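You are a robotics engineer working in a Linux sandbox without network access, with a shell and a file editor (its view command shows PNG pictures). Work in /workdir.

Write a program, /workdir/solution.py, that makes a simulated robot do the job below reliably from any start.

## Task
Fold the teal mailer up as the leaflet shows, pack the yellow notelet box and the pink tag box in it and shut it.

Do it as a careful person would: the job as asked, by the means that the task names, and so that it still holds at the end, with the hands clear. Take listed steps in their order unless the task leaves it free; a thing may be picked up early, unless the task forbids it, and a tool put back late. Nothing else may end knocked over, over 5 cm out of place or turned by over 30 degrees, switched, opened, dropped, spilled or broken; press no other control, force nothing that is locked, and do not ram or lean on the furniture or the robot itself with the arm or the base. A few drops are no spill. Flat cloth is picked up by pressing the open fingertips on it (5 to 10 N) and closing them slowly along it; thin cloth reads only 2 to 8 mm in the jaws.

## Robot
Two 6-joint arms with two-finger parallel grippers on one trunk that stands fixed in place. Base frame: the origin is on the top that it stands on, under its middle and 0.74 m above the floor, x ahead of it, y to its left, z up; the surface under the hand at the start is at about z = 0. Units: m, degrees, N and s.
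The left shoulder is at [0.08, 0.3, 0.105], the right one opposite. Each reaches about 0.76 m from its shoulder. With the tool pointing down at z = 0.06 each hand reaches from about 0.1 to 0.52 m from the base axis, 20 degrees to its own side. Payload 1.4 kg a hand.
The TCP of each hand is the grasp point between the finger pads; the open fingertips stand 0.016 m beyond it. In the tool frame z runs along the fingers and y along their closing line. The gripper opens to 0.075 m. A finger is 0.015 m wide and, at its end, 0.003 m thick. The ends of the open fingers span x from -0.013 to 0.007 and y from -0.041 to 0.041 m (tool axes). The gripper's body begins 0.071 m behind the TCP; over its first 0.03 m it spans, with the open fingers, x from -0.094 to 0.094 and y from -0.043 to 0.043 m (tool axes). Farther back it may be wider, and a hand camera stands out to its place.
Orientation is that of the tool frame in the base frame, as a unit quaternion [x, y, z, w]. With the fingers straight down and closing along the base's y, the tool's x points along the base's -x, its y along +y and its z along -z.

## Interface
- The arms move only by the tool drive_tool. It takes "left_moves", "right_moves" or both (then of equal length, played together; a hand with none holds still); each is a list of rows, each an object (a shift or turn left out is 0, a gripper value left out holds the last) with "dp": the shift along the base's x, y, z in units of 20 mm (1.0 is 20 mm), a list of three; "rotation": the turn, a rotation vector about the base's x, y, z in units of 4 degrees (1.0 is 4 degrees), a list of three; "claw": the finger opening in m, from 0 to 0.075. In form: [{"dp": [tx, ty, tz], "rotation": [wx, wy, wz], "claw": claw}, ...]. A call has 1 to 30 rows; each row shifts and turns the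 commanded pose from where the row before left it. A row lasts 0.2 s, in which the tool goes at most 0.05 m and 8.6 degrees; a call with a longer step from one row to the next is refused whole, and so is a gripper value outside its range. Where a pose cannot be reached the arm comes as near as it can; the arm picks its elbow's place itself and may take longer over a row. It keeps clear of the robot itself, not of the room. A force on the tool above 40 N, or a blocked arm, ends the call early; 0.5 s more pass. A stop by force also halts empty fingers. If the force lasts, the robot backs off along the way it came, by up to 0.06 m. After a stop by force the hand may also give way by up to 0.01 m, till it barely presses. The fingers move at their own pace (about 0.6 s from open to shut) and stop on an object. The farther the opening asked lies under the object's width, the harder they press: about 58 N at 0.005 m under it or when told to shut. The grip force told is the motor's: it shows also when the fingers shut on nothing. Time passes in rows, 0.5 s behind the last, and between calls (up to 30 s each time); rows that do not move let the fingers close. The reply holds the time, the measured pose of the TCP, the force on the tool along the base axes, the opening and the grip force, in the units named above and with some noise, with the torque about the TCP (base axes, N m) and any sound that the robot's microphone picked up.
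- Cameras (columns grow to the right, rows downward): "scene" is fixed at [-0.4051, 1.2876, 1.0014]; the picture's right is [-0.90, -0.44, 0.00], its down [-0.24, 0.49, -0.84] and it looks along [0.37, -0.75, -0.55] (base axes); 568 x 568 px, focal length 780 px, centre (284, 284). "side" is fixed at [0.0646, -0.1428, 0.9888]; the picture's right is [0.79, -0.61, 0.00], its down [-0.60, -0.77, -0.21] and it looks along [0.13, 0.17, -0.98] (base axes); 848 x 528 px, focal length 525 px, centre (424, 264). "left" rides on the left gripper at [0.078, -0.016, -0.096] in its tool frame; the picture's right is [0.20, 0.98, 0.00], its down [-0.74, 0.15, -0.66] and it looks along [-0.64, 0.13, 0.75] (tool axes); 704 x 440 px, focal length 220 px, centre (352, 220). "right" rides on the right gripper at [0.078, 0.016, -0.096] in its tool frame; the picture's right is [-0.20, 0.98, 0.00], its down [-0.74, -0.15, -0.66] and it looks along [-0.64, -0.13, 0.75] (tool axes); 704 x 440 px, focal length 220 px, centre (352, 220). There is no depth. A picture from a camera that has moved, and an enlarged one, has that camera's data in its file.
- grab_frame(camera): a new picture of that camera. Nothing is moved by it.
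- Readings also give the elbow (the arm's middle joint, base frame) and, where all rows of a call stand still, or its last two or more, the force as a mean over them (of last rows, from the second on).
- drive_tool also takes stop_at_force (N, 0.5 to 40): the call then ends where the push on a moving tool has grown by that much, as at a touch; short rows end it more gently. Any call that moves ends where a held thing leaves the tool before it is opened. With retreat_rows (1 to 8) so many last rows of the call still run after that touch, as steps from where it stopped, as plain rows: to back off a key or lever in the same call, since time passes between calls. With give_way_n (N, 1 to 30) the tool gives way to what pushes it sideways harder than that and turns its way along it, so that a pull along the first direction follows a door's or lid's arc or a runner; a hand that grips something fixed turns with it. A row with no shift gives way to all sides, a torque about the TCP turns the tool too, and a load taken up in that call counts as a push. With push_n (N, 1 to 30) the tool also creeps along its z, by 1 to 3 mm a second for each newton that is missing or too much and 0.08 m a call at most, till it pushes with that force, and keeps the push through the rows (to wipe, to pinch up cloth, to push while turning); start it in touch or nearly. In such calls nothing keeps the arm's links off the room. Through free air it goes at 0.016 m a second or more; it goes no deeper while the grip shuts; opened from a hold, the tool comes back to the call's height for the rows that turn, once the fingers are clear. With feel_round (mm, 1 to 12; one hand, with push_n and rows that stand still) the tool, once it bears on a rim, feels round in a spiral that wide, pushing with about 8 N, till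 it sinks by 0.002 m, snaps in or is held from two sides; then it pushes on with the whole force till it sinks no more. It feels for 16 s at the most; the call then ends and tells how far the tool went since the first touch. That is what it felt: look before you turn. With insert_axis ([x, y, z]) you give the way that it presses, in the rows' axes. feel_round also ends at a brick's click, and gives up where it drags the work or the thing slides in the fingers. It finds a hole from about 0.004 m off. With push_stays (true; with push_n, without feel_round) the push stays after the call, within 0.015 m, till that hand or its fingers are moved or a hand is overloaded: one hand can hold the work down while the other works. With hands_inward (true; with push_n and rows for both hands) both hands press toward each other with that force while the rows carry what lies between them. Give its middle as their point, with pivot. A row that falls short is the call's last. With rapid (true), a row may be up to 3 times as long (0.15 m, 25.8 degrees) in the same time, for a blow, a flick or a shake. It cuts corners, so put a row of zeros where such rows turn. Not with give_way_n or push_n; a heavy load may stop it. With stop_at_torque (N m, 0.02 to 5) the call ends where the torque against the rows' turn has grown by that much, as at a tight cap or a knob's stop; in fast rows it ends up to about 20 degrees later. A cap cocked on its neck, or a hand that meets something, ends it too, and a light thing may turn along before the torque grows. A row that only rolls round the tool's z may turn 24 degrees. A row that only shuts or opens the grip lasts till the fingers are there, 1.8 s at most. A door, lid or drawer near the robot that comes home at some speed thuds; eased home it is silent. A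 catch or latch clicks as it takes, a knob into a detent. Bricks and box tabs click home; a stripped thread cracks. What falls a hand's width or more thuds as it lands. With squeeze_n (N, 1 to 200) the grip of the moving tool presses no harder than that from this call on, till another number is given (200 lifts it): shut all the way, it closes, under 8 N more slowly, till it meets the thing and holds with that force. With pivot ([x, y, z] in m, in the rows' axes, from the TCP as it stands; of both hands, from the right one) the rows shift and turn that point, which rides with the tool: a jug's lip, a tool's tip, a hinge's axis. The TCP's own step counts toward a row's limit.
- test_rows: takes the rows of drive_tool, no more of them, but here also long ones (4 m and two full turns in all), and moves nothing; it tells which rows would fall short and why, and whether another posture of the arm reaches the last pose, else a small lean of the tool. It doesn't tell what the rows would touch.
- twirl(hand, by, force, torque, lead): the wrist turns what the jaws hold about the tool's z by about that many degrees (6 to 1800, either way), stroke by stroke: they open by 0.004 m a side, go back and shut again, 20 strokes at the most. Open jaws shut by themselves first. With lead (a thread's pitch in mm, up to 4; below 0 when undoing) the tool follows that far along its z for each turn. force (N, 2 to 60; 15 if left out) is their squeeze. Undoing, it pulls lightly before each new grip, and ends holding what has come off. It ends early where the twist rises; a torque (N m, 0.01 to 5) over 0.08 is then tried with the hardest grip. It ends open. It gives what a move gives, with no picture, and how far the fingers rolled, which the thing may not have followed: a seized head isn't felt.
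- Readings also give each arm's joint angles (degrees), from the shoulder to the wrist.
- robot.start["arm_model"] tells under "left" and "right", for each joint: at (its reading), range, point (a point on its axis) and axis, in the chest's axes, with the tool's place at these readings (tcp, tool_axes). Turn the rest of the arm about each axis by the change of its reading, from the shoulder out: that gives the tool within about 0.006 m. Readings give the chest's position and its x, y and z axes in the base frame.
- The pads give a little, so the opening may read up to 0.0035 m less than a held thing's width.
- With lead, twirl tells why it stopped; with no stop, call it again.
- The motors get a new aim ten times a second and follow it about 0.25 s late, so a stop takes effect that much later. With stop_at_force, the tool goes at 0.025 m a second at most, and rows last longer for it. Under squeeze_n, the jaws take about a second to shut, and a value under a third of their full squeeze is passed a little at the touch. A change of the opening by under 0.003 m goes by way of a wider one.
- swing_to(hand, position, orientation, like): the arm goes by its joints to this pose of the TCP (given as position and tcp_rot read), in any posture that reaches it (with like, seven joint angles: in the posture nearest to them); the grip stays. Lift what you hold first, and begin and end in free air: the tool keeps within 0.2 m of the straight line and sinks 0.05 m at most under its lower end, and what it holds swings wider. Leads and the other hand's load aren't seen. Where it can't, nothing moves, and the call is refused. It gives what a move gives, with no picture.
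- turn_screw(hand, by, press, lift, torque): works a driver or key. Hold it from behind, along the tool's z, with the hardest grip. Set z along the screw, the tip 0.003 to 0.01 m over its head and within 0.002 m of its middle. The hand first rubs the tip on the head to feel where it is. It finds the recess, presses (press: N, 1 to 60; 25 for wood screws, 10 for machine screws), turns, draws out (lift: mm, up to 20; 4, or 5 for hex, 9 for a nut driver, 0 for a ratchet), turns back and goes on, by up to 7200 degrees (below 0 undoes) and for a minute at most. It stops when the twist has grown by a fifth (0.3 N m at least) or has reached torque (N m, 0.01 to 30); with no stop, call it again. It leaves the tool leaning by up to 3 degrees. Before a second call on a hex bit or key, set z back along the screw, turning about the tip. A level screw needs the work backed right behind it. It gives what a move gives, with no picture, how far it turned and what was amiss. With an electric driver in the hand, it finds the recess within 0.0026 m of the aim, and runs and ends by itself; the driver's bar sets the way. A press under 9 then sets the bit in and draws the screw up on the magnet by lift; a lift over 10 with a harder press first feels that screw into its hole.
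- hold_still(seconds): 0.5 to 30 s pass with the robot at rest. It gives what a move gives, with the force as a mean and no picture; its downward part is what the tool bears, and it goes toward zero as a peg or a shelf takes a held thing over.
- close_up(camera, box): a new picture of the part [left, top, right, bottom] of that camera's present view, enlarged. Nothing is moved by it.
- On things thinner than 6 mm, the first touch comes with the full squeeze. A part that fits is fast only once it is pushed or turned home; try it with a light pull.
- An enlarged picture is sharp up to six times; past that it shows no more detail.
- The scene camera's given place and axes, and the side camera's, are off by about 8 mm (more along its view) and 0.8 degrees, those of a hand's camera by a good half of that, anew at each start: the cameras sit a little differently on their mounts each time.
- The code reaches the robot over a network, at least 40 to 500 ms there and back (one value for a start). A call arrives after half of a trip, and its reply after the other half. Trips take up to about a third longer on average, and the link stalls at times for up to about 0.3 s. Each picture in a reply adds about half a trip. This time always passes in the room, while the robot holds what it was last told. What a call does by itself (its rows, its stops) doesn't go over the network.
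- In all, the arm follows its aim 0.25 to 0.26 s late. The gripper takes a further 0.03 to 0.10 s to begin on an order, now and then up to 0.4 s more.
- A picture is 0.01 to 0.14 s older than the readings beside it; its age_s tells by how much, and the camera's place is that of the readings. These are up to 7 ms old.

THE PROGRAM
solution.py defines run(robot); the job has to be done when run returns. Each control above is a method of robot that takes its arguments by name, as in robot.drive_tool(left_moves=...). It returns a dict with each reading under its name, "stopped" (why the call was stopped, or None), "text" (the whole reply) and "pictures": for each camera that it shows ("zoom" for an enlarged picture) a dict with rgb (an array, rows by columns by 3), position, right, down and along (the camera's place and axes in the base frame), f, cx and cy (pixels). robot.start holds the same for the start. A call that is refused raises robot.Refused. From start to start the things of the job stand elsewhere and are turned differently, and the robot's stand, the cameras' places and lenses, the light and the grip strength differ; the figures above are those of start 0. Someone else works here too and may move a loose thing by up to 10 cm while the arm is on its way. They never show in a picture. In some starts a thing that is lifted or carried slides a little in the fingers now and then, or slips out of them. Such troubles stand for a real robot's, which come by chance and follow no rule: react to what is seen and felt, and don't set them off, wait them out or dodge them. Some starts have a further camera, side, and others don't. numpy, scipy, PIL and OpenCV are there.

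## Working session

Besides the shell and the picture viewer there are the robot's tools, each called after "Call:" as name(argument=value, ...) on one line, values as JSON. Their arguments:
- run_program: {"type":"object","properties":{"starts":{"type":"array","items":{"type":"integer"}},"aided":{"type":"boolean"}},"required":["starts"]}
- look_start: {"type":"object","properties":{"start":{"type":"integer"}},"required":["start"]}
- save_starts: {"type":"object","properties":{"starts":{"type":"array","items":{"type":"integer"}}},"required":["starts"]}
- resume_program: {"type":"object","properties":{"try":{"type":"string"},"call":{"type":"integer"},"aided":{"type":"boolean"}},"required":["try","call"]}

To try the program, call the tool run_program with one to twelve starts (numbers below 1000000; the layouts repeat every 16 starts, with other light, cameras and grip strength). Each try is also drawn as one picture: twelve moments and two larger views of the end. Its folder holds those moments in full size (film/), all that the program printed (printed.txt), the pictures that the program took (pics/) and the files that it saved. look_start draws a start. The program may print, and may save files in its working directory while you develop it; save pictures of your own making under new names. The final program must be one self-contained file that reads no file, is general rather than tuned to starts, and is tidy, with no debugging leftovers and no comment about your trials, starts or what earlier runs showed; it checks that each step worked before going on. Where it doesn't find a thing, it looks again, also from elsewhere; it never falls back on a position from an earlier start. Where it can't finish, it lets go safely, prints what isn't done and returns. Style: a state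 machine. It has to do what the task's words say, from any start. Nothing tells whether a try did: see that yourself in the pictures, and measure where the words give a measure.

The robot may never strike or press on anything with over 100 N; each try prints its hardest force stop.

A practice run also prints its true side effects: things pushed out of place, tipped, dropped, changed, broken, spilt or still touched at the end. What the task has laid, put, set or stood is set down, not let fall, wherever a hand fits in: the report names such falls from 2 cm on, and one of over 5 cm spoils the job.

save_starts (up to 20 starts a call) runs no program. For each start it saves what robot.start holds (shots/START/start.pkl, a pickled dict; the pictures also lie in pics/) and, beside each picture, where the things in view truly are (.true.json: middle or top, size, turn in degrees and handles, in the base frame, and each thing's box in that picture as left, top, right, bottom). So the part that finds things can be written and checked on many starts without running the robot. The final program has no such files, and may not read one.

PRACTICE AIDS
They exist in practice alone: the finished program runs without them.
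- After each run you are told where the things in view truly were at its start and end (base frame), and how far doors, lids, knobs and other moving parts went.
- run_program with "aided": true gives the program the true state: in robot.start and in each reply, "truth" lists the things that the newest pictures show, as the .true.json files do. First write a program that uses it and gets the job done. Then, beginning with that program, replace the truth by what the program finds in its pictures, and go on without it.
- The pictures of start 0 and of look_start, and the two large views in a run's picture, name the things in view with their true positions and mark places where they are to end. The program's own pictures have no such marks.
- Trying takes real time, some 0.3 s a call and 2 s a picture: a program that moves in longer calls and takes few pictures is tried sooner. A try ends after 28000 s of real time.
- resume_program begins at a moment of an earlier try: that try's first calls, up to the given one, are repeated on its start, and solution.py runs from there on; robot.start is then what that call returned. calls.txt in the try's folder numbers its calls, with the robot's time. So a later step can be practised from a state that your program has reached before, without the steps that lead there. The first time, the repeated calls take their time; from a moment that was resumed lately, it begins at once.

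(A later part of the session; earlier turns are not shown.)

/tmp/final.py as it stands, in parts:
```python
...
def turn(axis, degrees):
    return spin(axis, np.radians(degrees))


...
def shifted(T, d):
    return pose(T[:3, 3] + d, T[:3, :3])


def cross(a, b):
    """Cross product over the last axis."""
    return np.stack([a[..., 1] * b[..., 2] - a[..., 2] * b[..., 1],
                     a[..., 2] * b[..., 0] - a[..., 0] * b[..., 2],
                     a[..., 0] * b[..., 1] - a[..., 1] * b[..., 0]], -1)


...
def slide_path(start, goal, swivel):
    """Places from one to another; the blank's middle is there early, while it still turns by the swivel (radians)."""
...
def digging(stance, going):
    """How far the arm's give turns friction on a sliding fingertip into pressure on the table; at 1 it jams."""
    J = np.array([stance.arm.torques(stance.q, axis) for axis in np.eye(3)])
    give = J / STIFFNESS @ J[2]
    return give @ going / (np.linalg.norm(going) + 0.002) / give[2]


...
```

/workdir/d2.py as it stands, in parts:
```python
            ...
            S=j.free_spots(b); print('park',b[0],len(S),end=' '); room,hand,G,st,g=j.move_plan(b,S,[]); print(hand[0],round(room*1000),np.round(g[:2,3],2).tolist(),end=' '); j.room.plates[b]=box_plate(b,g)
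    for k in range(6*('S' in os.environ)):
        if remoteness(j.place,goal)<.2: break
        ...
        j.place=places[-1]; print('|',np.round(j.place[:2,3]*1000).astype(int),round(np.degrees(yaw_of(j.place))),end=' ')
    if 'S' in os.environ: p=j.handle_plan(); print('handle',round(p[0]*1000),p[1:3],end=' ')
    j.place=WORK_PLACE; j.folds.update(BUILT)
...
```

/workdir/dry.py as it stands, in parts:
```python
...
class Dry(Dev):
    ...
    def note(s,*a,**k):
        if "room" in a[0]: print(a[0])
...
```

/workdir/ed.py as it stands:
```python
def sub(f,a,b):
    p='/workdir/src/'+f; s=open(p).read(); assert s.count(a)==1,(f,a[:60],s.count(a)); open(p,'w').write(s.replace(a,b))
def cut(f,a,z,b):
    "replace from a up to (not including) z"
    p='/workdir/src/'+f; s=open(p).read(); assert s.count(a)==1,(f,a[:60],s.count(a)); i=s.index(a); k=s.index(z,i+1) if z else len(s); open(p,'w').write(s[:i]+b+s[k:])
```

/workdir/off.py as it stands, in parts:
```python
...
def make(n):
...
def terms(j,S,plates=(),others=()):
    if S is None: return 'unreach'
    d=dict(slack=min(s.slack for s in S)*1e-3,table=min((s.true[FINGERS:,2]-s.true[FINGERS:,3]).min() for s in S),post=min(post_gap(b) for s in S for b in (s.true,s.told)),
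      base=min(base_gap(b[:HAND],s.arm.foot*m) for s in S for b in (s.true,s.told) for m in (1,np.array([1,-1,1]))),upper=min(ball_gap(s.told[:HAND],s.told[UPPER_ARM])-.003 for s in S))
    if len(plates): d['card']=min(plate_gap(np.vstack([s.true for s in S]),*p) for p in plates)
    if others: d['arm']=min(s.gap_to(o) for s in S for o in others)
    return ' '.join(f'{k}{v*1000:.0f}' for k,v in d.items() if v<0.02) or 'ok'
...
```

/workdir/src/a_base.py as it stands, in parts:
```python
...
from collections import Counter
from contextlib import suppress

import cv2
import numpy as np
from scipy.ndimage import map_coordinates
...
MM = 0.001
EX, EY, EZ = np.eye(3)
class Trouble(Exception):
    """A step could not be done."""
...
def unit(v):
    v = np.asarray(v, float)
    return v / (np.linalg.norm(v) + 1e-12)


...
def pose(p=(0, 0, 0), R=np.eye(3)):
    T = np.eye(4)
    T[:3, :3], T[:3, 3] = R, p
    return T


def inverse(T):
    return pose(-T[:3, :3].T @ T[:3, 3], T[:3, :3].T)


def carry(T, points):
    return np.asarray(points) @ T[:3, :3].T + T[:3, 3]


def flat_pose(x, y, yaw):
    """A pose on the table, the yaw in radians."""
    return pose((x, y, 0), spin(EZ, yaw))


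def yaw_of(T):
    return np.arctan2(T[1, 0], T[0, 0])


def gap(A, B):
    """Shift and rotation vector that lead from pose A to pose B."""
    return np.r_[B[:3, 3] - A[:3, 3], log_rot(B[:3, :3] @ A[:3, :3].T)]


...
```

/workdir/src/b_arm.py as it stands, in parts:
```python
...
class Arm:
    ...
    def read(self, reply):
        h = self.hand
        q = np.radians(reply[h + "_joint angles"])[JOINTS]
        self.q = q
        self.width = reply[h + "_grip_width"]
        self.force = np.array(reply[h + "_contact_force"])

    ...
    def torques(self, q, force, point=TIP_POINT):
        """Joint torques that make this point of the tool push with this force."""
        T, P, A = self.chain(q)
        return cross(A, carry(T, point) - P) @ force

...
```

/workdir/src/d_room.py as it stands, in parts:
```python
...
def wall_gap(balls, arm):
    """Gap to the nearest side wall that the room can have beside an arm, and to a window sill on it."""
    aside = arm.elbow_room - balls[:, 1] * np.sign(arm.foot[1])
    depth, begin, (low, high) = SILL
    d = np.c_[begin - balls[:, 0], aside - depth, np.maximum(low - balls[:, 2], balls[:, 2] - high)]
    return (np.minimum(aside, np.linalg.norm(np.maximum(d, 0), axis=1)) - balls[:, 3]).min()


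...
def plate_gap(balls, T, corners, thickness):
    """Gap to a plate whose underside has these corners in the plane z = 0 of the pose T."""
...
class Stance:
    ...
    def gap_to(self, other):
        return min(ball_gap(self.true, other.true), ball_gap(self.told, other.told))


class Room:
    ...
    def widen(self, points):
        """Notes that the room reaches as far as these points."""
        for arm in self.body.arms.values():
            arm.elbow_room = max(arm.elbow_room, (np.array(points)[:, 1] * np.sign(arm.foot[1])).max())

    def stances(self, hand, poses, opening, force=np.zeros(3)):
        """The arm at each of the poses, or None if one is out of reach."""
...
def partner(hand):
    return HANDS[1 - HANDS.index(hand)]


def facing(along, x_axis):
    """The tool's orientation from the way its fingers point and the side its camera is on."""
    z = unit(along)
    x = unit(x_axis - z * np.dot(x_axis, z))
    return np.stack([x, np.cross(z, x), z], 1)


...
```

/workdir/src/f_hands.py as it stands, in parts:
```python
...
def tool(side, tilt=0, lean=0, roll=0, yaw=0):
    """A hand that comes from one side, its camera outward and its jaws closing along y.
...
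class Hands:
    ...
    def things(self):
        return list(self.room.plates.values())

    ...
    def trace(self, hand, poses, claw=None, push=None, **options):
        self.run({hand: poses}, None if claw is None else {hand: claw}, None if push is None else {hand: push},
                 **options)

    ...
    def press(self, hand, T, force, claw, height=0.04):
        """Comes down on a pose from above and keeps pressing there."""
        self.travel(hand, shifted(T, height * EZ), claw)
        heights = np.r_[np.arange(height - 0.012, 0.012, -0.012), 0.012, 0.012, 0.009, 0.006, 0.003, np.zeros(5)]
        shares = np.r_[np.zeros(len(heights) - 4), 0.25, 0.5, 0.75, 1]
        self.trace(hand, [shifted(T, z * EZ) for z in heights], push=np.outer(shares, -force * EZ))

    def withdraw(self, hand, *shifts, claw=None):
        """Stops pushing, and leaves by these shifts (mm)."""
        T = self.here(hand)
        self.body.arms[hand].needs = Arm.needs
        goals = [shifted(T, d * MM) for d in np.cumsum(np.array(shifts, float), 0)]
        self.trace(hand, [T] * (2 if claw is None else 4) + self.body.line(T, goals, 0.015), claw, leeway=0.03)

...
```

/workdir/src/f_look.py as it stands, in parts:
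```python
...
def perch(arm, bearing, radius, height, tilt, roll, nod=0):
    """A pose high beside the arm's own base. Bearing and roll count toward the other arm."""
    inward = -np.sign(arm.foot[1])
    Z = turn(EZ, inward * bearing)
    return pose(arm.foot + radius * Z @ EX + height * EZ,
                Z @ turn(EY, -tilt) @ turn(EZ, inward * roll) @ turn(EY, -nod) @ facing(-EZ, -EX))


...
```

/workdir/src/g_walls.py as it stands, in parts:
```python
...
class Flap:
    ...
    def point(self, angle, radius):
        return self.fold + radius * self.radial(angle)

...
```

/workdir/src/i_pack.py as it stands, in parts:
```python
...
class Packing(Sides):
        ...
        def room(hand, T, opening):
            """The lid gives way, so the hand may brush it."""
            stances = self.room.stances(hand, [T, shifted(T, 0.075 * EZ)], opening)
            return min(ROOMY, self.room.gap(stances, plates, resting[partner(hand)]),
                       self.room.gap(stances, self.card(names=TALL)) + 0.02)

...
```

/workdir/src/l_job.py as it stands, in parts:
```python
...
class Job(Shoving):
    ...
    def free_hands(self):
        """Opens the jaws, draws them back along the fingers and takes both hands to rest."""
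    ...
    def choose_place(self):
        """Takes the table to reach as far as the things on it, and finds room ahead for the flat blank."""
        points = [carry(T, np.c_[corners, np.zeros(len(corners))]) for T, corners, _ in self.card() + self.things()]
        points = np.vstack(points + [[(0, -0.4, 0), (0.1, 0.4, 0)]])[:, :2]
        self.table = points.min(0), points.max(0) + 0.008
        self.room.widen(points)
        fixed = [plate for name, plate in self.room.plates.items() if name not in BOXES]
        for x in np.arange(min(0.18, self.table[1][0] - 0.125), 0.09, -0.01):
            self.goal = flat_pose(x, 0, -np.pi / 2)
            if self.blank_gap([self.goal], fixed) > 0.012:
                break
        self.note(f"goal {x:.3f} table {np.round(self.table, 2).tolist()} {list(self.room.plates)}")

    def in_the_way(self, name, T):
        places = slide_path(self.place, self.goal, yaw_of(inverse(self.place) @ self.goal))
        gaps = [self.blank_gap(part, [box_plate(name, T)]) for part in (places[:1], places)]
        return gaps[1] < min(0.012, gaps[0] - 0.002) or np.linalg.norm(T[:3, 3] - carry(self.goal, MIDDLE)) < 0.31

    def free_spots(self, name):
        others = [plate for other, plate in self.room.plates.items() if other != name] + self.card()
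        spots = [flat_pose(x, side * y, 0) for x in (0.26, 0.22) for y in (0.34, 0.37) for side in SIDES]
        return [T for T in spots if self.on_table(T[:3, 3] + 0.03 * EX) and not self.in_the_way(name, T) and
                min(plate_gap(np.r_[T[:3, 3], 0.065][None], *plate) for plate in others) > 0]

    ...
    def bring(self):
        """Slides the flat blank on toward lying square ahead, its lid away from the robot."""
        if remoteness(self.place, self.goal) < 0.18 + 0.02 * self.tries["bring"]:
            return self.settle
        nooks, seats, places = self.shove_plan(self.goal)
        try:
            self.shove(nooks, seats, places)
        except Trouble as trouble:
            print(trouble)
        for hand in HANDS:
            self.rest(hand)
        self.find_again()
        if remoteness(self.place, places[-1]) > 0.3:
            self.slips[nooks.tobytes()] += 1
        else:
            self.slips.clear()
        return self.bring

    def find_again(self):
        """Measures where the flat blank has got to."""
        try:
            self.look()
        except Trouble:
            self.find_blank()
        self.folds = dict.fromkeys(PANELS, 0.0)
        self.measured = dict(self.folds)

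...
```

```bash
cd /workdir && cp -r src src_072 && cat > t6.py <<'E'
from off import *
j=make(4); j.room.plates={}; arm=j.body.arms['left']
for r in (.13,.17,.22,.28,.34,.42):
  for tilt,roll in ((0,0),(10,0),(-8,0),(0,45),(0,90),(0,-90),(10,90),(10,-90),(-10,90)):
    T=perch(arm,45,r,0,tilt,roll); T=at(T[:3,3]/MM,T[:3,:3]); S=j.room.stances('left',[T],0,-3*EZ)
    if S is None: continue
    g=j.room.gap(S)
    if g<0.008: continue
    out=turn(EZ,-45)@EX; side=np.cross(EZ,out); s=S[0]
    J=np.array([arm.torques(s.q,a) for a in np.eye(3)]); C=J/STIFFNESS@J.T*1000
    print(f'r{r} t{tilt} roll{roll} gap{g*1000:.0f} dig out {digging(s,out):.2f} side {digging(s,side):.2f} Czz {C[2,2]:.1f} Crr {out@C@out:.1f} Css {side@C@side:.1f} Crs {out@C@side:.1f}')
E
python t6.py
```

```text
r0.13 t0 roll-90 gap18 dig out 1.01 side -0.48 Czz 0.9 Crr 7.9 Css 4.0 Crs 1.4
r0.13 t-10 roll90 gap9 dig out -0.31 side 0.74 Czz 0.9 Crr 8.1 Css 3.9 Crs -1.1
r0.17 t-8 roll0 gap15 dig out -0.93 side 0.00 Czz 1.1 Crr 8.0 Css 3.9 Crs 0.0
r0.17 t0 roll45 gap20 dig out 0.31 side 0.46 Czz 0.9 Crr 8.4 Css 3.9 Crs -0.7
r0.17 t0 roll90 gap34 dig out 1.02 side 0.48 Czz 1.1 Crr 8.2 Css 4.0 Crs -1.2
r0.17 t0 roll-90 gap57 dig out 1.03 side -0.48 Czz 1.1 Crr 8.2 Css 4.0 Crs 1.2
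r0.17 t10 roll90 gap21 dig out 1.50 side 0.16 Czz 1.5 Crr 7.6 Css 4.1 Crs -1.4
r0.17 t10 roll-90 gap40 dig out 1.50 side -0.16 Czz 1.5 Crr 7.6 Css 4.1 Crs 1.4
r0.17 t-10 roll90 gap47 dig out -0.20 side 0.66 Czz 1.0 Crr 8.2 Css 3.9 Crs -0.9
r0.22 t0 roll0 gap46 dig out 0.04 side 0.00 Czz 1.1 Crr 8.4 Css 4.1 Crs 0.0
r0.22 t10 roll0 gap26 dig out 1.20 side 0.00 Czz 1.2 Crr 8.6 Css 4.1 Crs 0.0
r0.22 t-8 roll0 gap58 dig out -0.72 side 0.00 Czz 1.4 Crr 7.9 Css 4.1 Crs 0.0
r0.22 t0 roll45 gap59 dig out 0.32 side 0.39 Czz 1.1 Crr 8.4 Css 4.1 Crs -0.5
r0.22 t0 roll90 gap59 dig out 0.95 side 0.43 Czz 1.3 Crr 8.4 Css 4.1 Crs -0.9
r0.22 t0 roll-90 gap59 dig out 0.95 side -0.43 Czz 1.3 Crr 8.4 Css 4.1 Crs 0.9
r0.22 t10 roll90 gap54 dig out 1.44 side 0.20 Czz 1.7 Crr 8.0 Css 4.2 Crs -1.2
r0.22 t10 roll-90 gap59 dig out 1.44 side -0.20 Czz 1.7 Crr 8.0 Css 4.2 Crs 1.2
r0.22 t-10 roll90 gap59 dig out -0.10 side 0.55 Czz 1.3 Crr 8.3 Css 4.1 Crs -0.7
r0.28 t0 roll0 gap59 dig out 0.08 side 0.00 Czz 1.5 Crr 8.3 Css 4.5 Crs 0.0
r0.28 t10 roll0 gap59 dig out 0.98 side 0.00 Czz 1.5 Crr 8.6 Css 4.5 Crs 0.0
r0.28 t-8 roll0 gap59 dig out -0.52 side 0.00 Czz 1.7 Crr 7.8 Css 4.5 Crs 0.0
r0.28 t0 roll45 gap59 dig out 0.30 side 0.30 Czz 1.5 Crr 8.4 Css 4.4 Crs -0.4
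r0.28 t0 roll90 gap59 dig out 0.80 side 0.36 Czz 1.6 Crr 8.4 Css 4.4 Crs -0.8
r0.28 t0 roll-90 gap59 dig out 0.81 side -0.35 Czz 1.6 Crr 8.4 Css 4.4 Crs 0.8
r0.28 t10 roll90 gap59 dig out 1.26 side 0.20 Czz 2.1 Crr 8.2 Css 4.5 Crs -1.0
r0.28 t10 roll-90 gap59 dig out 1.27 side -0.20 Czz 2.1 Crr 8.2 Css 4.5 Crs 1.0
r0.28 t-10 roll90 gap59 dig out -0.02 side 0.42 Czz 1.6 Crr 8.2 Css 4.4 Crs -0.5
r0.34 t0 roll0 gap59 dig out 0.10 side 0.00 Czz 1.9 Crr 8.1 Css 5.0 Crs 0.0
r0.34 t10 roll0 gap59 dig out 0.79 side 0.00 Czz 2.0 Crr 8.4 Css 5.0 Crs 0.0
r0.34 t-8 roll0 gap56 dig out -0.38 side 0.00 Czz 2.2 Crr 7.5 Css 4.9 Crs 0.0
r0.34 t0 roll45 gap59 dig out 0.27 side 0.23 Czz 2.0 Crr 8.2 Css 4.9 Crs -0.3
r0.34 t0 roll90 gap59 dig out 0.66 side 0.29 Czz 2.1 Crr 8.4 Css 4.8 Crs -0.6
r0.34 t0 roll-90 gap59 dig out 0.67 side -0.28 Czz 2.1 Crr 8.4 Css 4.8 Crs 0.6
r0.34 t10 roll90 gap59 dig out 1.07 side 0.19 Czz 2.5 Crr 8.2 Css 4.9 Crs -0.8
r0.34 t10 roll-90 gap59 dig out 1.07 side -0.18 Czz 2.5 Crr 8.2 Css 4.9 Crs 0.8
r0.34 t-10 roll90 gap59 dig out 0.02 side 0.33 Czz 2.1 Crr 8.1 Css 4.8 Crs -0.4
r0.42 t0 roll0 gap53 dig out 0.08 side 0.00 Czz 2.7 Crr 7.7 Css 5.7 Crs 0.0
r0.42 t10 roll0 gap59 dig out 0.58 side 0.00 Czz 2.8 Crr 8.2 Css 5.7 Crs 0.0
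r0.42 t0 roll45 gap59 dig out 0.20 side 0.17 Czz 2.8 Crr 7.9 Css 5.6 Crs -0.2
r0.42 t0 roll90 gap59 dig out 0.50 side 0.22 Czz 2.9 Crr 8.1 Css 5.6 Crs -0.5
r0.42 t0 roll-90 gap59 dig out 0.51 side -0.22 Czz 2.9 Crr 8.1 Css 5.6 Crs 0.5
r0.42 t10 roll90 gap59 dig out 0.84 side 0.16 Czz 3.3 Crr 8.0 Css 5.6 Crs -0.6
r0.42 t10 roll-90 gap59 dig out 0.84 side -0.15 Czz 3.3 Crr 8.0 Css 5.6 Crs 0.6
r0.42 t-10 roll90 gap22 dig out 0.03 side 0.24 Czz 2.9 Crr 7.7 Css 5.6 Crs -0.3
```

```bash
cd /workdir && cat > src/k_shove.py <<'E'


# ---------------------------------------------------------------- sliding the flat blank

MIDDLE = np.array([0, 0.054, 0])             # its centre of weight
OUTLINE = np.array([np.r_[a + share * (b - a), 0] for panel in PANELS.values()
                    for a, b in zip(panel.corners, np.roll(panel.corners, -1, 0)) for share in (0, 0.5)])
PIN, SCRAPE = 6.0, 3.0                       # N with which one fingertip bears on the blank and the other on the table
STEP = np.radians(5)
RUN_UP = 0.012


def levers():
    """Ways to turn the blank: a point to pin it at, one beside its edge to push from, and the sense of the turn."""
    pins = [(0, -90), (60, -90), (110, -85), (0, -30), (60, -30), (120, -30), (180, 0), (0, 30), (60, 30), (120, 30),
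            (0, 90), (60, 90), (110, 85), (0, 145), (55, 145), (100, 180), (0, 200), (50, 200), (35, 250)]
    edges = [(35, -114, -90), (75, -114, -90), (137, -82, 0), (165, -53, -90), (190, -52, -90), (211, -22, 0),
             (211, 22, 0), (165, 53, 90), (190, 52, 90), (137, 82, 0), (116, 148, -35), (126, 182, 0), (105, 208, 70),
             (73, 246, 0), (30, 276, 90)]
    found = []
    for pin in {(side * u, v, 0) for u, v in pins for side in SIDES}:
        for side, (u, v, faces) in product(SIDES, edges):
            out = np.array([side * cos(faces), sin(faces), 0])
            tip = (side * u, v, 0) + 5 * out
            lever = tip - pin
            twist = np.cross(out, unit(lever))[2]
            if abs(twist) > 0.8 and np.linalg.norm(lever) > 100:
                found.append((np.array(pin) * MM, tip * MM, np.sign(twist)))
    return [np.array(column) for column in zip(*found)]


PINS, TIPS, SENSES = levers()


def swung(points, pin, angle):
    """Points of the table turned about a pin by angles in radians."""
    d = points - pin
    return pin + d * np.cos(angle)[..., None] + np.cross(EZ, d) * np.sin(angle)[..., None]


def pivoted(place, pin, angle):
    return place @ flat_pose(*pin[:2], angle) @ pose(-pin)


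def remoteness(place, goal):
    """The turn between two places in radians, and as much for each 0.25 m between them."""
    return abs(yaw_of(inverse(place) @ goal)) + 4 * np.linalg.norm(carry(place, MIDDLE) - carry(goal, MIDDLE))


def fingertips(arm, point, tilt=0, roll=0):
    """The shut fingers at a point. Upright and not rolled, they slide on the table and neither dig in nor ride up."""
    out = unit((point - arm.foot) * (1, 1, 0))
    return at(point / MM, turn(np.cross(EZ, out), -tilt) @ turn(EZ, roll) @ facing(-EZ, -out))


class Shoving(Lid):
    """One hand pins the flat blank down and the other pushes it round that point."""

    def __init__(self, robot):
        super().__init__(robot)
        self.table = None                    # its least and greatest x and y
        self.slips = Counter()               # how often the blank did not follow a hand's push at a point

    def blank_gap(self, places, plates):
        balls = np.vstack([np.c_[carry(place, OUTLINE), np.zeros(len(OUTLINE))] for place in places])
        return min([ROOMY] + [plate_gap(balls, *plate) for plate in plates])

    def on_table(self, points, margin=0.0):
        return ((self.table[0] + margin <= points[..., :2]) & (points[..., :2] <= self.table[1] - margin)).all(-1)

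    def standing(self, hand, cell, posture):
        """The arm with its fingertips at a point given in cm, or None if it has no room there."""
        T = fingertips(self.body.arms[hand], np.r_[cell, 0] / 100, *posture)
        stances = self.room.stances(hand, [T], 0, -PIN * EZ)
        return stances[0] if self.room.gap(stances, self.things()) > 0.014 else None

    def free_steps(self, place, hand, lever, tips, standing):
        """By how many steps a hand can push along these points, and the posture of the hand that pins."""
        def stance(hand, point, posture=(0, 0)):
            return standing(hand, tuple(np.round(100 * point[:2])), posture)

        pushing = list(takewhile(bool, (stance(hand, tip) for tip in tips)))
        best = 0, None
        for posture in (20, 0), (0, 0), (15, 90), (15, -90), (35, 90), (35, -90):
            pinning = best[0] < len(pushing) - 2 and stance(partner(hand), carry(place, PINS[lever]), posture)
            if pinning:
                steps = len(list(takewhile(lambda other: pinning.gap_to(other) > 0.025, pushing))) - 2
                best = max(best, (steps, posture), key=lambda option: option[0])
        return best

    def shoves_from(self, place, goal, standing):
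        """The shoves that can be made, those that leave the least to do first: that, the shove and its end."""
        pins, tips = carry(place, PINS)[:, None], carry(place, TIPS)[:, None]
        angles = np.outer(SENSES, STEP * np.arange(-1, 19))
        angles[:, 0] = -SENSES * RUN_UP / np.linalg.norm(TIPS - PINS, axis=1)
        tips, middles = swung(tips, pins, angles), swung(carry(place, MIDDLE), pins, angles)
        turns = np.abs((yaw_of(inverse(goal) @ place) + angles + np.pi) % (2 * np.pi) - np.pi)
        costs = 0.7 * turns + 5 * np.linalg.norm(middles - carry(goal, MIDDLE), axis=2) + 0.04 * np.abs(angles)
        options = []
        for hand, arm in self.body.arms.items():
            radii = np.linalg.norm(tips - arm.foot, axis=2)
            fair = (np.abs(radii - 0.32) < 0.14) & self.on_table(tips) & self.on_table(pins, 0.02)
            fair = np.cumprod(fair & self.on_table(middles, 0.06), axis=1)[:, 2:]
            options += [(costs[k, n + 2] + 0.15 * self.slips[hand, TIPS[k].tobytes()], hand, k, n + 1)
                        for k, n in np.argwhere(fair)]
        free = cache(lambda hand, k: self.free_steps(place, hand, k, tips[k], standing))
        clear = min(0.012, self.blank_gap([place], self.things()) - 0.001)
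        reached = cache(lambda pin, angle: self.blank_gap([pivoted(place, np.array(pin), angle)], self.things()) > clear)
        for cost, hand, k, steps in sorted(options):
            if all(reached(tuple(PINS[k]), a) for a in angles[k, 2:steps + 2]) and steps <= free(hand, k)[0]:
                angle = angles[k, steps + 1]
                yield cost, (hand, k, angle, free(hand, k)[1]), pivoted(place, PINS[k], angle)

    def shove_plan(self, goal):
        """The first of the fewest shoves that take the blank to a place, or else nearest to it."""
        standing, seen = cache(self.standing), set()
        beam, best = [(0, None, self.place)], (remoteness(self.place, goal) - 0.05, None)
        for depth in range(7):
            grown = []
            for _, first, place in beam:
                count = len(grown)
                for cost, shove, end in self.shoves_from(place, goal, standing):
                    cell = tuple(np.round(np.r_[carry(end, MIDDLE)[:2] / 0.025, yaw_of(end) / 0.2]))
                    best = min(best, (remoteness(end, goal) + 0.04 * depth, first or shove), key=lambda b: b[0])
                    if cell not in seen:
                        seen.add(cell)
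                        grown.append((cost, first or shove, end))
                    if len(grown) >= count + (5 if depth else 12):
                        break
            if best[1] and best[0] < 0.1 + 0.04 * depth:
                break
            beam = sorted(grown, key=lambda node: node[0])[:12]
        if not best[1]:
            raise Trouble("the hands find no way to slide the flat mailer")
        self.note(f"room for {depth + 1} shoves, leaving {best[0] - 0.04 * depth:.2f}")
        return best[1]

    def shove(self, hand, lever, angle, posture):
        holder, pin, tip, sense = partner(hand), PINS[lever], TIPS[lever], SENSES[lever]
        radius = np.linalg.norm(tip - pin)
        self.note(f"room {hand} pin {pin[:2] / MM} tip {tip[:2] / MM} by {np.degrees(angle):.0f} {posture}")

        def standing(hand, point, *posture):
            return inverse(self.place) @ fingertips(self.body.arms[hand], carry(self.place, point), *posture)

        def push(first, last):
            angles = np.linspace(first, last, int(abs(last - first) * radius / 0.008) + 3)
            points = swung(tip, pin, angles)
            self.trace(hand, [standing(hand, point - 0.002 * EZ) for point in points],
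                       push=SCRAPE * (0.8 * sense * np.cross(EZ, points - pin) / radius - EZ))

        def reached():
            lever = self.tip(hand) * MM - pin
            return np.arctan2(np.cross(tip - pin, lever)[2], (tip - pin) @ lever)

        start, short = -sense * RUN_UP / radius, angle - sense * 0.012 / radius
        self.press(holder, standing(holder, pin + 0.002 * EZ, *posture), PIN, 0.0)
        self.press(hand, standing(hand, swung(tip, pin, np.array(start)) - 0.002 * EZ), SCRAPE, 0.0)
        self.note("set", hand)
        push(start, short)
        self.note(f"pushed {np.degrees(reached()):.0f}", hand)
        if sense * (angle - reached()) * radius > 0.003:
            push(short, short + angle - reached())
        turned = reached()
        self.note(f"pushed {np.degrees(turned):.0f}", hand)
        self.withdraw(hand, -6 * sense * np.cross(EZ, unit(self.tip(hand) * MM - pin)) + 10 * EZ, 35 * EZ)
        self.withdraw(holder, 45 * EZ)
        self.place = pivoted(self.place, pin, turned)
        self.note("shoved", holder)
E
python - <<'E'
from ed import *
sub('a_base.py','from contextlib import suppress\n','from contextlib import suppress\nfrom functools import cache\nfrom itertools import product, takewhile\n')
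cut('l_job.py','''        nooks, seats, places = self.shove_plan(self.goal)''','''    def find_again''','''        hand, lever, angle, posture = self.shove_plan(self.goal)
        wanted = pivoted(self.place, PINS[lever], angle)
        try:
            self.shove(hand, lever, angle, posture)
        except Trouble as trouble:
            print(trouble)
        self.free_hands()
        self.find_again()
        self.slips[hand, TIPS[lever].tobytes()] += remoteness(self.place, wanted) > 0.25
        return self.bring

''')
cut('l_job.py','''        places = slide_path(self.place''','''        gaps = [self.blank''','''        turned = yaw_of(inverse(self.place) @ self.goal)
        middles = np.linspace(carry(self.place, MIDDLE), carry(self.goal, MIDDLE), 12)
        places = [flat_pose(x, y, yaw_of(self.place) + k / 11 * turned) @ pose(-MIDDLE)
                  for k, (x, y, _) in enumerate(middles)]
''')
s=open('d2.py').read()
a=s.index("    for k in range(6*"); b=s.index("    if 'S' in os.environ: p=")
s=s[:a]+"""    for k in range(8*('S' in os.environ)):
        if remoteness(j.place,goal)<.18: break
        hand,lever,angle,posture=j.shove_plan(goal)
        j.place=pivoted(j.place,PINS[lever],angle); print('|',hand[0],round(np.degrees(angle)),np.round(j.place[:2,3]*1000).astype(int),round(np.degrees(yaw_of(j.place))),end=' ')
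"""+s[b:]
open('d2.py','w').write(s)
E
python --version; python -c "
from lab import *; print(len(PINS))"; (S=1 python d2.py 0 1 2 3 4 5 6 7 > /tmp/o1 2>&1 &  S=1 python d2.py 8 9 10 11 12 13 14 15 > /tmp/o2 2>&1; wait); cat /tmp/o1 /tmp/o2
```

```text
Python 3.13.15
294
0 x 0.18 table 0.73 4 park p 4 r 2 [0.26, -0.34] | l -40 [171  90] -122 | l 35 [181  -2] -87 handle 20 (-1, 90) pack l 14 0 pack r 1 0 8
1 x 0.15 table 0.66 4 park p 4 r 20 [0.26, -0.34] | r -40 [138  29] -98 | l 10 [136  -6] -88 handle 20 (-1, 90) pack l 14 0 pack r 14 0 13
2 x 0.18 table 0.45 2 park p 5 r 2 [0.26, -0.34] | l 15 [184  41] -102 | l 10 [180   6] -92 handle 20 (-1, 90) pack l 12 0 pack r 1 0 13
3 x 0.13 table 0.69 4 park y 5 l 1 [0.26, 0.34] | l 25 [124 -38] -84 | r -10 [129   5] -94 handle 20 (-1, 90) pack l 1 0 pack r 14 0 12
4 x 0.16 table 0.28 2 | l -50 [171 -48] 39 | l -50 [ 97 -66] -11 | l -15 [105 -69] -26 | r -65 [143  -8] -91 handle 20 (-1, 90) pack r 11 0 pack l 13 0 47
5 x 0.18 table 0.38 2 park y 4 r 10 [0.26, -0.37] | r 90 [160  94] 178 | l 90 [186   2] -92 handle 20 (-1, 90) pack r 14 0 the pink tag box is out of reach
6 x 0.16 table 0.7 4 | l 10 [155   3] -92 handle 20 (-1, 90) pack l 14 0 pack r 8 10 2
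7 x 0.18 table 0.39 2 park p 5 r 13 [0.26, -0.37] | r -45 [146 -88] 6 | r -90 [166   4] -84 handle 20 (-1, 90) pack r 14 0 pack r 14 0 15
8 x 0.18 table 0.34 2 park p 4 l 2 [0.26, 0.34] | r -45 [142 -44] 66 | l -70 [ 148 -121] -4 | r -65 [108 -11] -69 | l -20 [170   1] -89 handle 20 (-1, 90) pack r 14 0 pack l 1 0 28
9 x 0.18 table 0.45 2 park p 4 l 2 [0.26, 0.34] | r -80 [183 -93] 12 | r -90 [193   1] -78 | l -10 [184  -6] -88 handle 20 (-1, 90) pack r 14 0 pack l 1 0 14
10 x 0.1 table 0.83 4 park y 4 l 0 [0.26, 0.34] | r -10 [ 423 -241] -6 | l -15 [ 382 -246] -21 | r -25 [ 284 -198] -46 | r -35 [ 183 -128] -81 | r -30 [142 -29] -111 | l 20 [ 95 -84] -91 | r 10 [ 84 -79] -81 | r -10 [ 82 -44] -91 handle 5 (-1, 90) pack l 1 0 the pink tag box is out of reach
11 x 0.11 table 0.69 4 park y 5 l 20 [0.26, 0.37] | r 25 [114 -88] -85 | r -25 [82 -5] -110 | r 20 [104   2] -90 handle 20 (-1, 90) pack l 14 0 the pink tag box is out of reach
12 x 0.15 table 0.71 4 park p 4 r 3 [0.26, -0.34] | l 20 [129 -13] -101 | r 10 [149  -1] -91 handle 20 (-1, 90) pack l 17 0 pack r 1 0 14
13 x 0.18 table 0.34 2 park y 4 r 20 [0.26, -0.34] | r 40 [244 114] 128 | r 55 [146  97] -177 | l 85 [176  11] -92 handle 20 (-1, 90) pack r 14 0 the pink tag box is out of reach
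14 x 0.18 table 0.37 2 park y 4 r 4 [0.26, -0.37] | l -30 [207  43] 53 | l -80 [170  34] -27 | r -65 [186   6] -92 handle 20 (-1, 90) pack r 14 0 pack l 10 0 11
15 x 0.18 table 0.34 2 | l -45 [166   8] 42 | l -65 [144 -61] -23 | r -65 [179   2] -88 handle 20 (-1, 90) pack r 14 0 the pink tag box is out of reach
```

```bash
cd /workdir && cat > t7.py <<'E'
from off import *
for n in range(16):
    j=make(n); print(n,[(b[0],np.round(j.room.plates[b][0][:2,3]*1000).astype(int).tolist(),round(np.degrees(yaw_of(j.room.plates[b][0])))) for b in BOXES if b in j.room.plates],[round(a.elbow_room,2) for a in j.body.arms.values()], np.round(j.place[:2,3]*1000),round(np.degrees(yaw_of(j.place))))
E
python t7.py
```

```text
0 [('y', [249, 361], -37), ('p', [207, -167], -45)] [np.float64(1.29), 0.45] [135. 119.] -82
1 [('y', [267, 351], 154), ('p', [207, -182], -28)] [np.float64(0.86), np.float64(0.48)] [165.  98.] -58
2 [('y', [149, 425], -166), ('p', [243, -218], -69)] [np.float64(1.01), 0.45] [175.  94.] -117
3 [('y', [193, 229], 116), ('p', [248, -449], 63)] [0.45, np.float64(0.61)] [145. -80.] -109
4 [('y', [15, -450], 138), ('p', [126, 421], -177)] [np.float64(0.6), np.float64(1.26)] [160. -71.] 89
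5 [('y', [57, -120], -180), ('p', [144, 426], -110)] [np.float64(0.55), np.float64(0.64)] [251. 120.] 88
6 [('y', [258, 342], -118), ('p', [237, -314], 84)] [np.float64(0.81), 0.45] [148.  29.] -102
7 [('y', [205, -480], -110), ('p', [6, 134], -24)] [0.45, np.float64(1.24)] [ 210. -158.] 51
8 [('y', [171, -493], -5), ('p', [220, 227], 62)] [0.45, np.float64(1.88)] [ 186. -114.] 111
9 [('y', [109, -465], -34), ('p', [274, 220], -17)] [0.45, np.float64(1.29)] [ 328. -158.] 92
10 [('y', [225, -180], -131), ('p', [779, -107], -55)] [0.45, np.float64(0.95)] [ 437. -261.] 4
11 [('y', [279, 164], 93), ('p', [175, -521], 30)] [np.float64(1.15), 0.45] [ 135. -130.] -110
12 [('y', [228, 320], -1), ('p', [298, -290], -112)] [np.float64(1.05), 0.45] [152. -11.] -121
13 [('y', [274, -77], 145), ('p', [3, 496], 97)] [0.45, np.float64(0.49)] [186. 159.] 88
14 [('y', [13, -121], 91), ('p', [140, 435], 119)] [np.float64(0.65), np.float64(0.63)] [238. 170.] 83
15 [('y', [201, -343], 94), ('p', [238, 410], -61)] [np.float64(0.47), np.float64(1.42)] [217.   9.] 87
```

```bash
cd /workdir && python - <<'E'
from ed import *
sub('l_job.py','''        self.room.widen(points)
''','''        self.room.widen(np.vstack([points] + [self.room.plates[name][0][:2, 3] + (0, side * 0.17)
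                                              for name in BOXES for side in SIDES]))
''')
sub('l_job.py','''for y in (0.34, 0.37) for side''','''for y in (0.37, 0.34, 0.31) for side''')
sub('l_job.py','''carry(self.goal, MIDDLE)) < 0.31''','''carry(self.goal, MIDDLE)) < 0.3''')
E
(S=1 python d2.py 0 1 2 3 4 5 6 7 > /tmp/o1 2>&1 &  S=1 python d2.py 8 9 11 12 13 14 15 > /tmp/o2 2>&1; wait); cat /tmp/o1 /tmp/o2
```

```text
0 x 0.18 table 0.73 4 park p 6 r 20 [0.26, -0.31] | l -40 [171  90] -122 | l 35 [181  -2] -87 handle 20 (-1, 90) pack l 14 0 pack r 14 0 8
1 x 0.15 table 0.66 4 park p 6 r 20 [0.26, -0.34] | r -40 [138  29] -98 | l 10 [136  -6] -88 handle 20 (-1, 90) pack l 14 0 pack r 14 0 14
2 x 0.18 table 0.45 2 park p 7 r 20 [0.26, -0.31] | l 15 [184  41] -102 | l 10 [180   6] -92 handle 20 (-1, 90) pack l 12 0 pack r 14 0 14
3 x 0.13 table 0.69 4 park y 8 l 20 [0.26, 0.31] | l 25 [124 -38] -84 | r -10 [129   5] -94 handle 20 (-1, 90) pack l 14 0 pack r 14 0 14
4 x 0.16 table 0.28 2 | l -50 [171 -48] 39 | l -50 [ 97 -66] -11 | l -15 [105 -69] -26 | r -65 [143  -8] -91 handle 20 (-1, 90) pack r 11 0 pack l 13 0 53
5 x 0.18 table 0.38 2 park y 6 r 10 [0.26, -0.37] | r 90 [160  94] 178 | l 90 [186   2] -92 handle 20 (-1, 90) pack r 14 0 the pink tag box is out of reach
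6 x 0.16 table 0.7 4 | l 10 [155   3] -92 handle 20 (-1, 90) pack l 14 0 pack r 14 0 2
7 x 0.18 table 0.39 2 park p 7 r 13 [0.26, -0.37] | r -45 [146 -88] 6 | r -90 [166   4] -84 handle 20 (-1, 90) pack r 14 0 pack r 14 0 18
8 x 0.18 table 0.34 2 park p 6 l 20 [0.26, 0.31] | r -65 [142  -6] 46 | l -50 [ 155 -110] -4 | r -60 [163 -44] -64 | r -25 [180   0] -89 handle 20 (-1, 90) pack r 14 0 pack l 14 0 30
9 x 0.18 table 0.45 2 park p 6 l 20 [0.26, 0.31] | r -80 [183 -93] 12 | r -90 [193   1] -78 | l -10 [184  -6] -88 handle 20 (-1, 90) pack r 14 0 pack l 14 0 15
11 x 0.11 table 0.69 4 park y 7 l 20 [0.26, 0.37] | r 25 [114 -88] -85 | r -25 [82 -5] -110 | r 20 [104   2] -90 handle 20 (-1, 90) pack l 14 0 pack r 14 0 30
12 x 0.15 table 0.71 4 | l 20 [129 -13] -101 | r 10 [149  -1] -91 handle 20 (-1, 90) pack l 17 0 pack r 14 0 14
13 x 0.18 table 0.34 2 park y 6 r 20 [0.26, -0.34] | r 40 [244 114] 128 | r 55 [146  97] -177 | l 85 [176  11] -92 handle 20 (-1, 90) pack r 14 0 pack l 14 0 11
14 x 0.18 table 0.37 2 park y 6 r 4 [0.26, -0.37] | l -30 [207  43] 53 | l -80 [170  34] -27 | r -65 [186   6] -92 handle 20 (-1, 90) pack r 14 0 pack l 10 0 12
15 x 0.18 table 0.34 2 | l -45 [166   8] 42 | l -65 [144 -61] -23 | r -65 [179   2] -88 handle 20 (-1, 90) pack r 14 0 pack l 14 0 9
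```

```bash
cd /workdir && cat d8.py; cat > t7.py <<'E'
from off import *
for n,b in ((5,'pink tag box'),(14,'yellow notelet box'),(5,'yellow notelet box')):
  j=make(n); j.choose_place(); lies=j.room.plates[b][0]; print(n,b)
  for along in (0,.25,-.25):
   for tilt in (0,10,18,25,33,-6,-12):
    for h in HANDS:
     for f in (0,180):
      T=lies@pose(R=turn(EZ,f))@at((along*BOXES[b][0]/MM,0,4),tool(1,tilt)); S=j.room.stances(h,[T,shifted(T,.075*EZ)],WIDE)
      if S and j.room.gap(S)>-0.012: print(' ',along,tilt,h,f,terms(j,S),'wall',round(min(wall_gap(s.true,s.arm) for s in S)*1000))
E
python t7.py
```

```text
from off import *
# all grasps of a box where it lies
for a in sys.argv[1:]:
    n,c=a.split(':'); j=make(int(n)); name=[b for b in BOXES if b.startswith(c)][0]; lies=j.room.plates[name][0]; print(a,np.round(lies[:2,3]*1000),round(np.degrees(yaw_of(lies))))
    plates=[p for o,p in j.room.plates.items() if o not in BOXES]; out=[]
    for hand in HANDS:
      rest=j.room.stances(partner(hand),[rest_pose(j.body.arms[partner(hand)])],0)
      for flip in (0,180):
        for along in (0,-21,21,-32,32):
          for tilt in (-20,-10,0,10,20,32,45,60,72):
           for lean in (0,-15,15):
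            T=lies@pose(R=turn(EZ,flip))@at((along,0,4),tool(1,tilt,lean)); S=j.room.stances(hand,[T,shifted(T,.075*EZ)],WIDE); g=j.room.gap(S,plates,rest)
            if g>0: out.append((round(g*1000),hand,flip,along,tilt,lean,terms(j,S,plates,rest)))
    for o in sorted(out,key=lambda o:-o[0])[:8]: print('  ',o)
    print('  no lean'); 
    for o in sorted([o for o in out if o[5]==0],key=lambda o:-o[0])[:6]: print('  ',o)
5 pink tag box
  0.25 -6 left 0 slack12 base-3 upper-10 wall -9
  -0.25 10 left 0 upper-4 wall -4
  -0.25 18 left 0 base13 upper-10 wall 26
  -0.25 25 left 0 base6 upper-10 wall 53
14 yellow notelet box
  0 10 right 180 post-6 upper9 wall 221
  0 18 right 180 post18 base17 upper2 wall 186
  0 25 right 180 base4 upper1 wall 152
  0 33 right 180 slack16 base-10 upper-6 wall 112
  0.25 10 right 180 post15 base17 upper-8 wall 198
  0.25 25 right 180 slack19 base4 upper-10 wall 124
  -0.25 18 right 180 post-4 base17 wall 211
  -0.25 25 right 180 post9 base4 upper18 wall 180
  -0.25 33 right 180 slack19 base-10 upper10 wall 141
5 yellow notelet box
  0 0 left 0 slack9 base9 wall 264
  0 0 left 180 slack9 post8 base9 wall 266
  0 0 right 0 slack16 base10 wall 230
  0 0 right 180 slack16 post1 base10 wall 232
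  0 10 left 0 slack8 base10 wall 265
  0 10 left 180 slack8 post11 base10 wall 265
  0 10 right 0 slack15 base10 wall 223
  0 10 right 180 slack15 post11 base10 wall 223
  0 18 left 0 slack7 post18 base11 wall 266
  0 18 left 180 slack7 post15 base11 wall 265
  0 18 right 0 slack13 post18 base11 wall 228
  0 18 right 180 slack13 post15 base11 wall 226
  0 25 left 0 slack5 post14 base10 wall 266
  0 25 left 180 slack6 post19 base10 wall 264
  0 25 right 0 slack10 post5 base10 wall 238
  0 25 right 180 slack11 post19 base10 wall 235
  0 33 left 0 slack2 post1 base10 wall 266
  0 33 left 180 slack3 base10 wall 264
  0 33 right 0 slack4 post1 base10 wall 252
  0 33 right 180 slack6 base10 wall 253
  0 -6 left 0 slack9 base9 wall 264
  0 -6 left 180 slack8 post3 base9 wall 266
  0 -6 right 0 slack16 base10 wall 239
  0 -6 right 180 slack16 post-3 base10 wall 240
  0 -12 left 0 slack8 base9 wall 263
  0 -12 left 180 slack8 post-11 base9 wall 267
  0 -12 right 0 slack15 base10 wall 252
  0 -12 right 180 slack15 post-2 base10 wall 249
  0.25 0 left 0 slack9 post12 base9 wall 265
  0.25 0 left 180 slack9 post12 base9 wall 266
  0.25 0 right 0 slack16 post12 base10 wall 225
  0.25 0 right 180 slack16 post12 base10 wall 226
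  0.25 10 left 0 slack7 post9 base10 wall 265
  0.25 10 left 180 slack8 base10 wall 265
  0.25 10 right 0 slack14 post8 base10 wall 226
  0.25 10 right 180 slack14 base10 wall 225
  0.25 18 left 0 slack5 post6 base11 wall 266
  0.25 18 left 180 slack6 base11 wall 264
  0.25 18 right 0 slack11 post3 base11 wall 237
  0.25 18 right 180 slack11 base11 wall 234
  0.25 25 left 0 slack3 post2 base10 wall 266
  0.25 25 left 180 slack3 base10 wall 264
  0.25 25 right 0 slack6 post-1 base10 wall 248
  0.25 25 right 180 slack8 base10 wall 248
  0.25 33 left 180 slack-0 base10 wall 263
  0.25 33 right 180 slack-2 base10 wall 267
  0.25 -6 left 0 slack10 post15 base9 wall 264
  0.25 -6 left 180 slack9 post6 base9 wall 266
  0.25 -6 right 0 slack16 post15 base10 wall 230
  0.25 -6 right 180 slack16 post4 base10 wall 232
  0.25 -12 left 0 slack10 post18 base9 wall 264
  0.25 -12 left 180 slack9 post-0 base9 wall 266
  0.25 -12 right 0 slack16 post17 base10 wall 239
  0.25 -12 right 180 slack16 post-3 base10 wall 241
  -0.25 0 left 0 slack8 base9 wall 264
  -0.25 0 left 180 slack8 post0 base9 wall 266
  -0.25 0 right 0 slack17 base10 wall 239
  -0.25 0 right 180 slack17 post-3 base10 wall 239
  -0.25 10 left 0 slack9 base10 wall 264
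  -0.25 10 left 180 slack9 post4 base10 wall 266
  -0.25 10 right 0 slack16 base10 wall 225
  -0.25 10 right 180 slack17 post4 base10 wall 227
  -0.25 18 left 0 slack8 base11 wall 265
  -0.25 18 left 180 slack9 post6 base11 wall 265
  -0.25 18 right 0 slack15 base11 wall 223
  -0.25 18 right 180 slack16 post6 base11 wall 223
  -0.25 25 left 0 slack7 base10 wall 265
  -0.25 25 left 180 slack8 post9 base10 wall 265
  -0.25 25 right 0 slack13 base10 wall 228
  -0.25 25 right 180 slack14 post9 base10 wall 226
  -0.25 33 left 0 slack5 post17 base10 wall 266
  -0.25 33 left 180 slack6 post13 base10 wall 264
  -0.25 33 right 0 slack10 post4 base10 wall 242
  -0.25 33 right 180 slack10 post13 base10 wall 239
  -0.25 -6 left 0 slack8 base9 wall 263
  -0.25 -6 right 0 slack16 base10 wall 251
  -0.25 -6 right 180 slack16 post0 base10 wall 249
  -0.25 -12 left 0 slack6 base9 wall 263
  -0.25 -12 right 0 slack15 base10 wall 265
  -0.25 -12 right 180 slack15 post2 base11 wall 261
```

```bash
cd /workdir && sed -i 's/    j=make(int(n)); name/    j=make(int(n)); j.choose_place(); name/; s/n,c=a.split(.:.); j=make(int(n));/n,c=a.split(":"); j=make(int(n)); j.choose_place();/' d8.py && python d8.py 5:p 14:y 14:p 13:p 4:p 2:y | cut -c1-100
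```

```text
5:p [144. 426.] -110
   (12, 'left', 0, -21, 10, -15, 'upper12')
   (10, 'left', 0, 0, 0, -15, 'slack14 base15 upper13')
   (10, 'left', 0, -32, 20, -15, 'upper10')
   (9, 'left', 0, -32, 10, -15, 'upper19')
   (3, 'left', 0, -21, 20, -15, 'upper3')
   (0, 'left', 0, 0, 10, -15, 'slack18 base11 upper0')
  no lean
14:y [  13. -121.] 91
   (15, 'right', 180, 0, 20, 15, 'base18 upper15')
   (12, 'right', 180, 21, 10, 15, 'slack19 post14 upper12')
   (7, 'right', 180, 32, 10, 15, 'slack17 upper7')
   (5, 'right', 180, 21, 20, 15, 'base17 upper5')
   (4, 'right', 180, -21, 20, 0, 'post4 base14 upper16')
   (4, 'right', 180, -21, 20, -15, 'post4 base13 upper7')
   (2, 'right', 180, -21, 20, 15, 'post2 base18')
   (1, 'right', 180, 0, 20, 0, 'base13 upper1')
  no lean
   (4, 'right', 180, -21, 20, 0, 'post4 base14 upper16')
   (1, 'right', 180, 0, 20, 0, 'base13 upper1')
14:p [140. 435.] 119
   (20, 'left', 180, -32, -10, 15, 'slack19 base20')
   (19, 'left', 180, -32, 0, 0, 'slack18 base19')
   (16, 'left', 180, -32, -10, 0, 'slack13')
   (16, 'left', 180, -32, 20, -15, 'slack14 base16')
   (14, 'left', 180, -21, -20, 15, 'slack13 base14')
   (13, 'left', 180, -21, -10, 0, 'slack13 base13')
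   (12, 'left', 180, -32, 0, 15, 'base12')
   (12, 'left', 180, -32, 10, 0, 'base12')
  no lean
   (19, 'left', 180, -32, 0, 0, 'slack18 base19')
   (16, 'left', 180, -32, -10, 0, 'slack13')
   (13, 'left', 180, -21, -10, 0, 'slack13 base13')
   (12, 'left', 180, -32, 10, 0, 'base12')
   (9, 'left', 180, -21, 0, 0, 'slack17 base9')
   (7, 'left', 0, -32, -20, 0, 'slack11 base7 upper15')
13:p [  3. 496.] 97
   (35, 'left', 180, 0, 0, 15, 'slack16')
   (33, 'left', 180, -32, 10, 15, 'ok')
   (32, 'left', 180, -21, 10, 15, 'ok')
   (30, 'left', 180, -21, 10, 0, 'ok')
   (29, 'left', 180, -32, 10, 0, 'ok')
   (27, 'left', 180, 0, 0, 0, 'slack19')
   (24, 'left', 180, 21, -10, 15, 'slack9')
   (23, 'left', 180, -21, 10, -15, 'ok')
  no lean
   (30, 'left', 180, -21, 10, 0, 'ok')
   (29, 'left', 180, -32, 10, 0, 'ok')
   (27, 'left', 180, 0, 0, 0, 'slack19')
   (17, 'left', 180, 21, -10, 0, 'slack12')
   (17, 'left', 180, 32, -10, 0, 'slack12 upper17')
   (12, 'left', 180, -21, 20, 0, 'base12 upper18')
4:p [126. 421.] -177
   (23, 'left', 0, -32, -10, 0, 'slack12')
   (21, 'left', 0, -21, -20, 0, 'slack8')
   (21, 'left', 0, -32, -20, 0, 'slack8')
   (20, 'left', 0, -21, -10, 0, 'slack12')
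   (15, 'left', 0, -21, 0, 0, 'slack16 upper15')
   (15, 'left', 0, -32, 0, 0, 'slack16 upper15')
   (14, 'left', 0, -21, 10, 0, 'slack18 upper14')
   (14, 'left', 0, -21, 20, 15, 'slack11 base14')
  no lean
   (23, 'left', 0, -32, -10, 0, 'slack12')
   (21, 'left', 0, -21, -20, 0, 'slack8')
   (21, 'left', 0, -32, -20, 0, 'slack8')
   (20, 'left', 0, -21, -10, 0, 'slack12')
   (15, 'left', 0, -21, 0, 0, 'slack16 upper15')
   (15, 'left', 0, -32, 0, 0, 'slack16 upper15')
2:y [149. 425.] -166
   (32, 'left', 0, -32, 0, 15, 'slack12')
   (31, 'left', 0, -21, 0, 15, 'slack11')
   (31, 'left', 0, -32, -10, 0, 'slack13')
   (27, 'left', 0, 0, 0, 15, 'slack10')
   (27, 'left', 0, -32, 10, 15, 'slack16')
   (24, 'left', 0, -21, -10, 0, 'slack12')
   (23, 'left', 0, -21, 10, 15, 'slack15')
   (22, 'left', 0, -32, -20, -15, 'slack10')
  no lean
   (31, 'left', 0, -32, -10, 0, 'slack13')
   (24, 'left', 0, -21, -10, 0, 'slack12')
   (19, 'left', 0, 0, -20, 0, 'slack7 upper19')
   (18, 'left', 0, -21, -20, 0, 'slack7')
   (17, 'left', 0, -32, -20, 0, 'slack7')
   (16, 'left', 0, -32, 0, 0, 'slack18 upper16')
```

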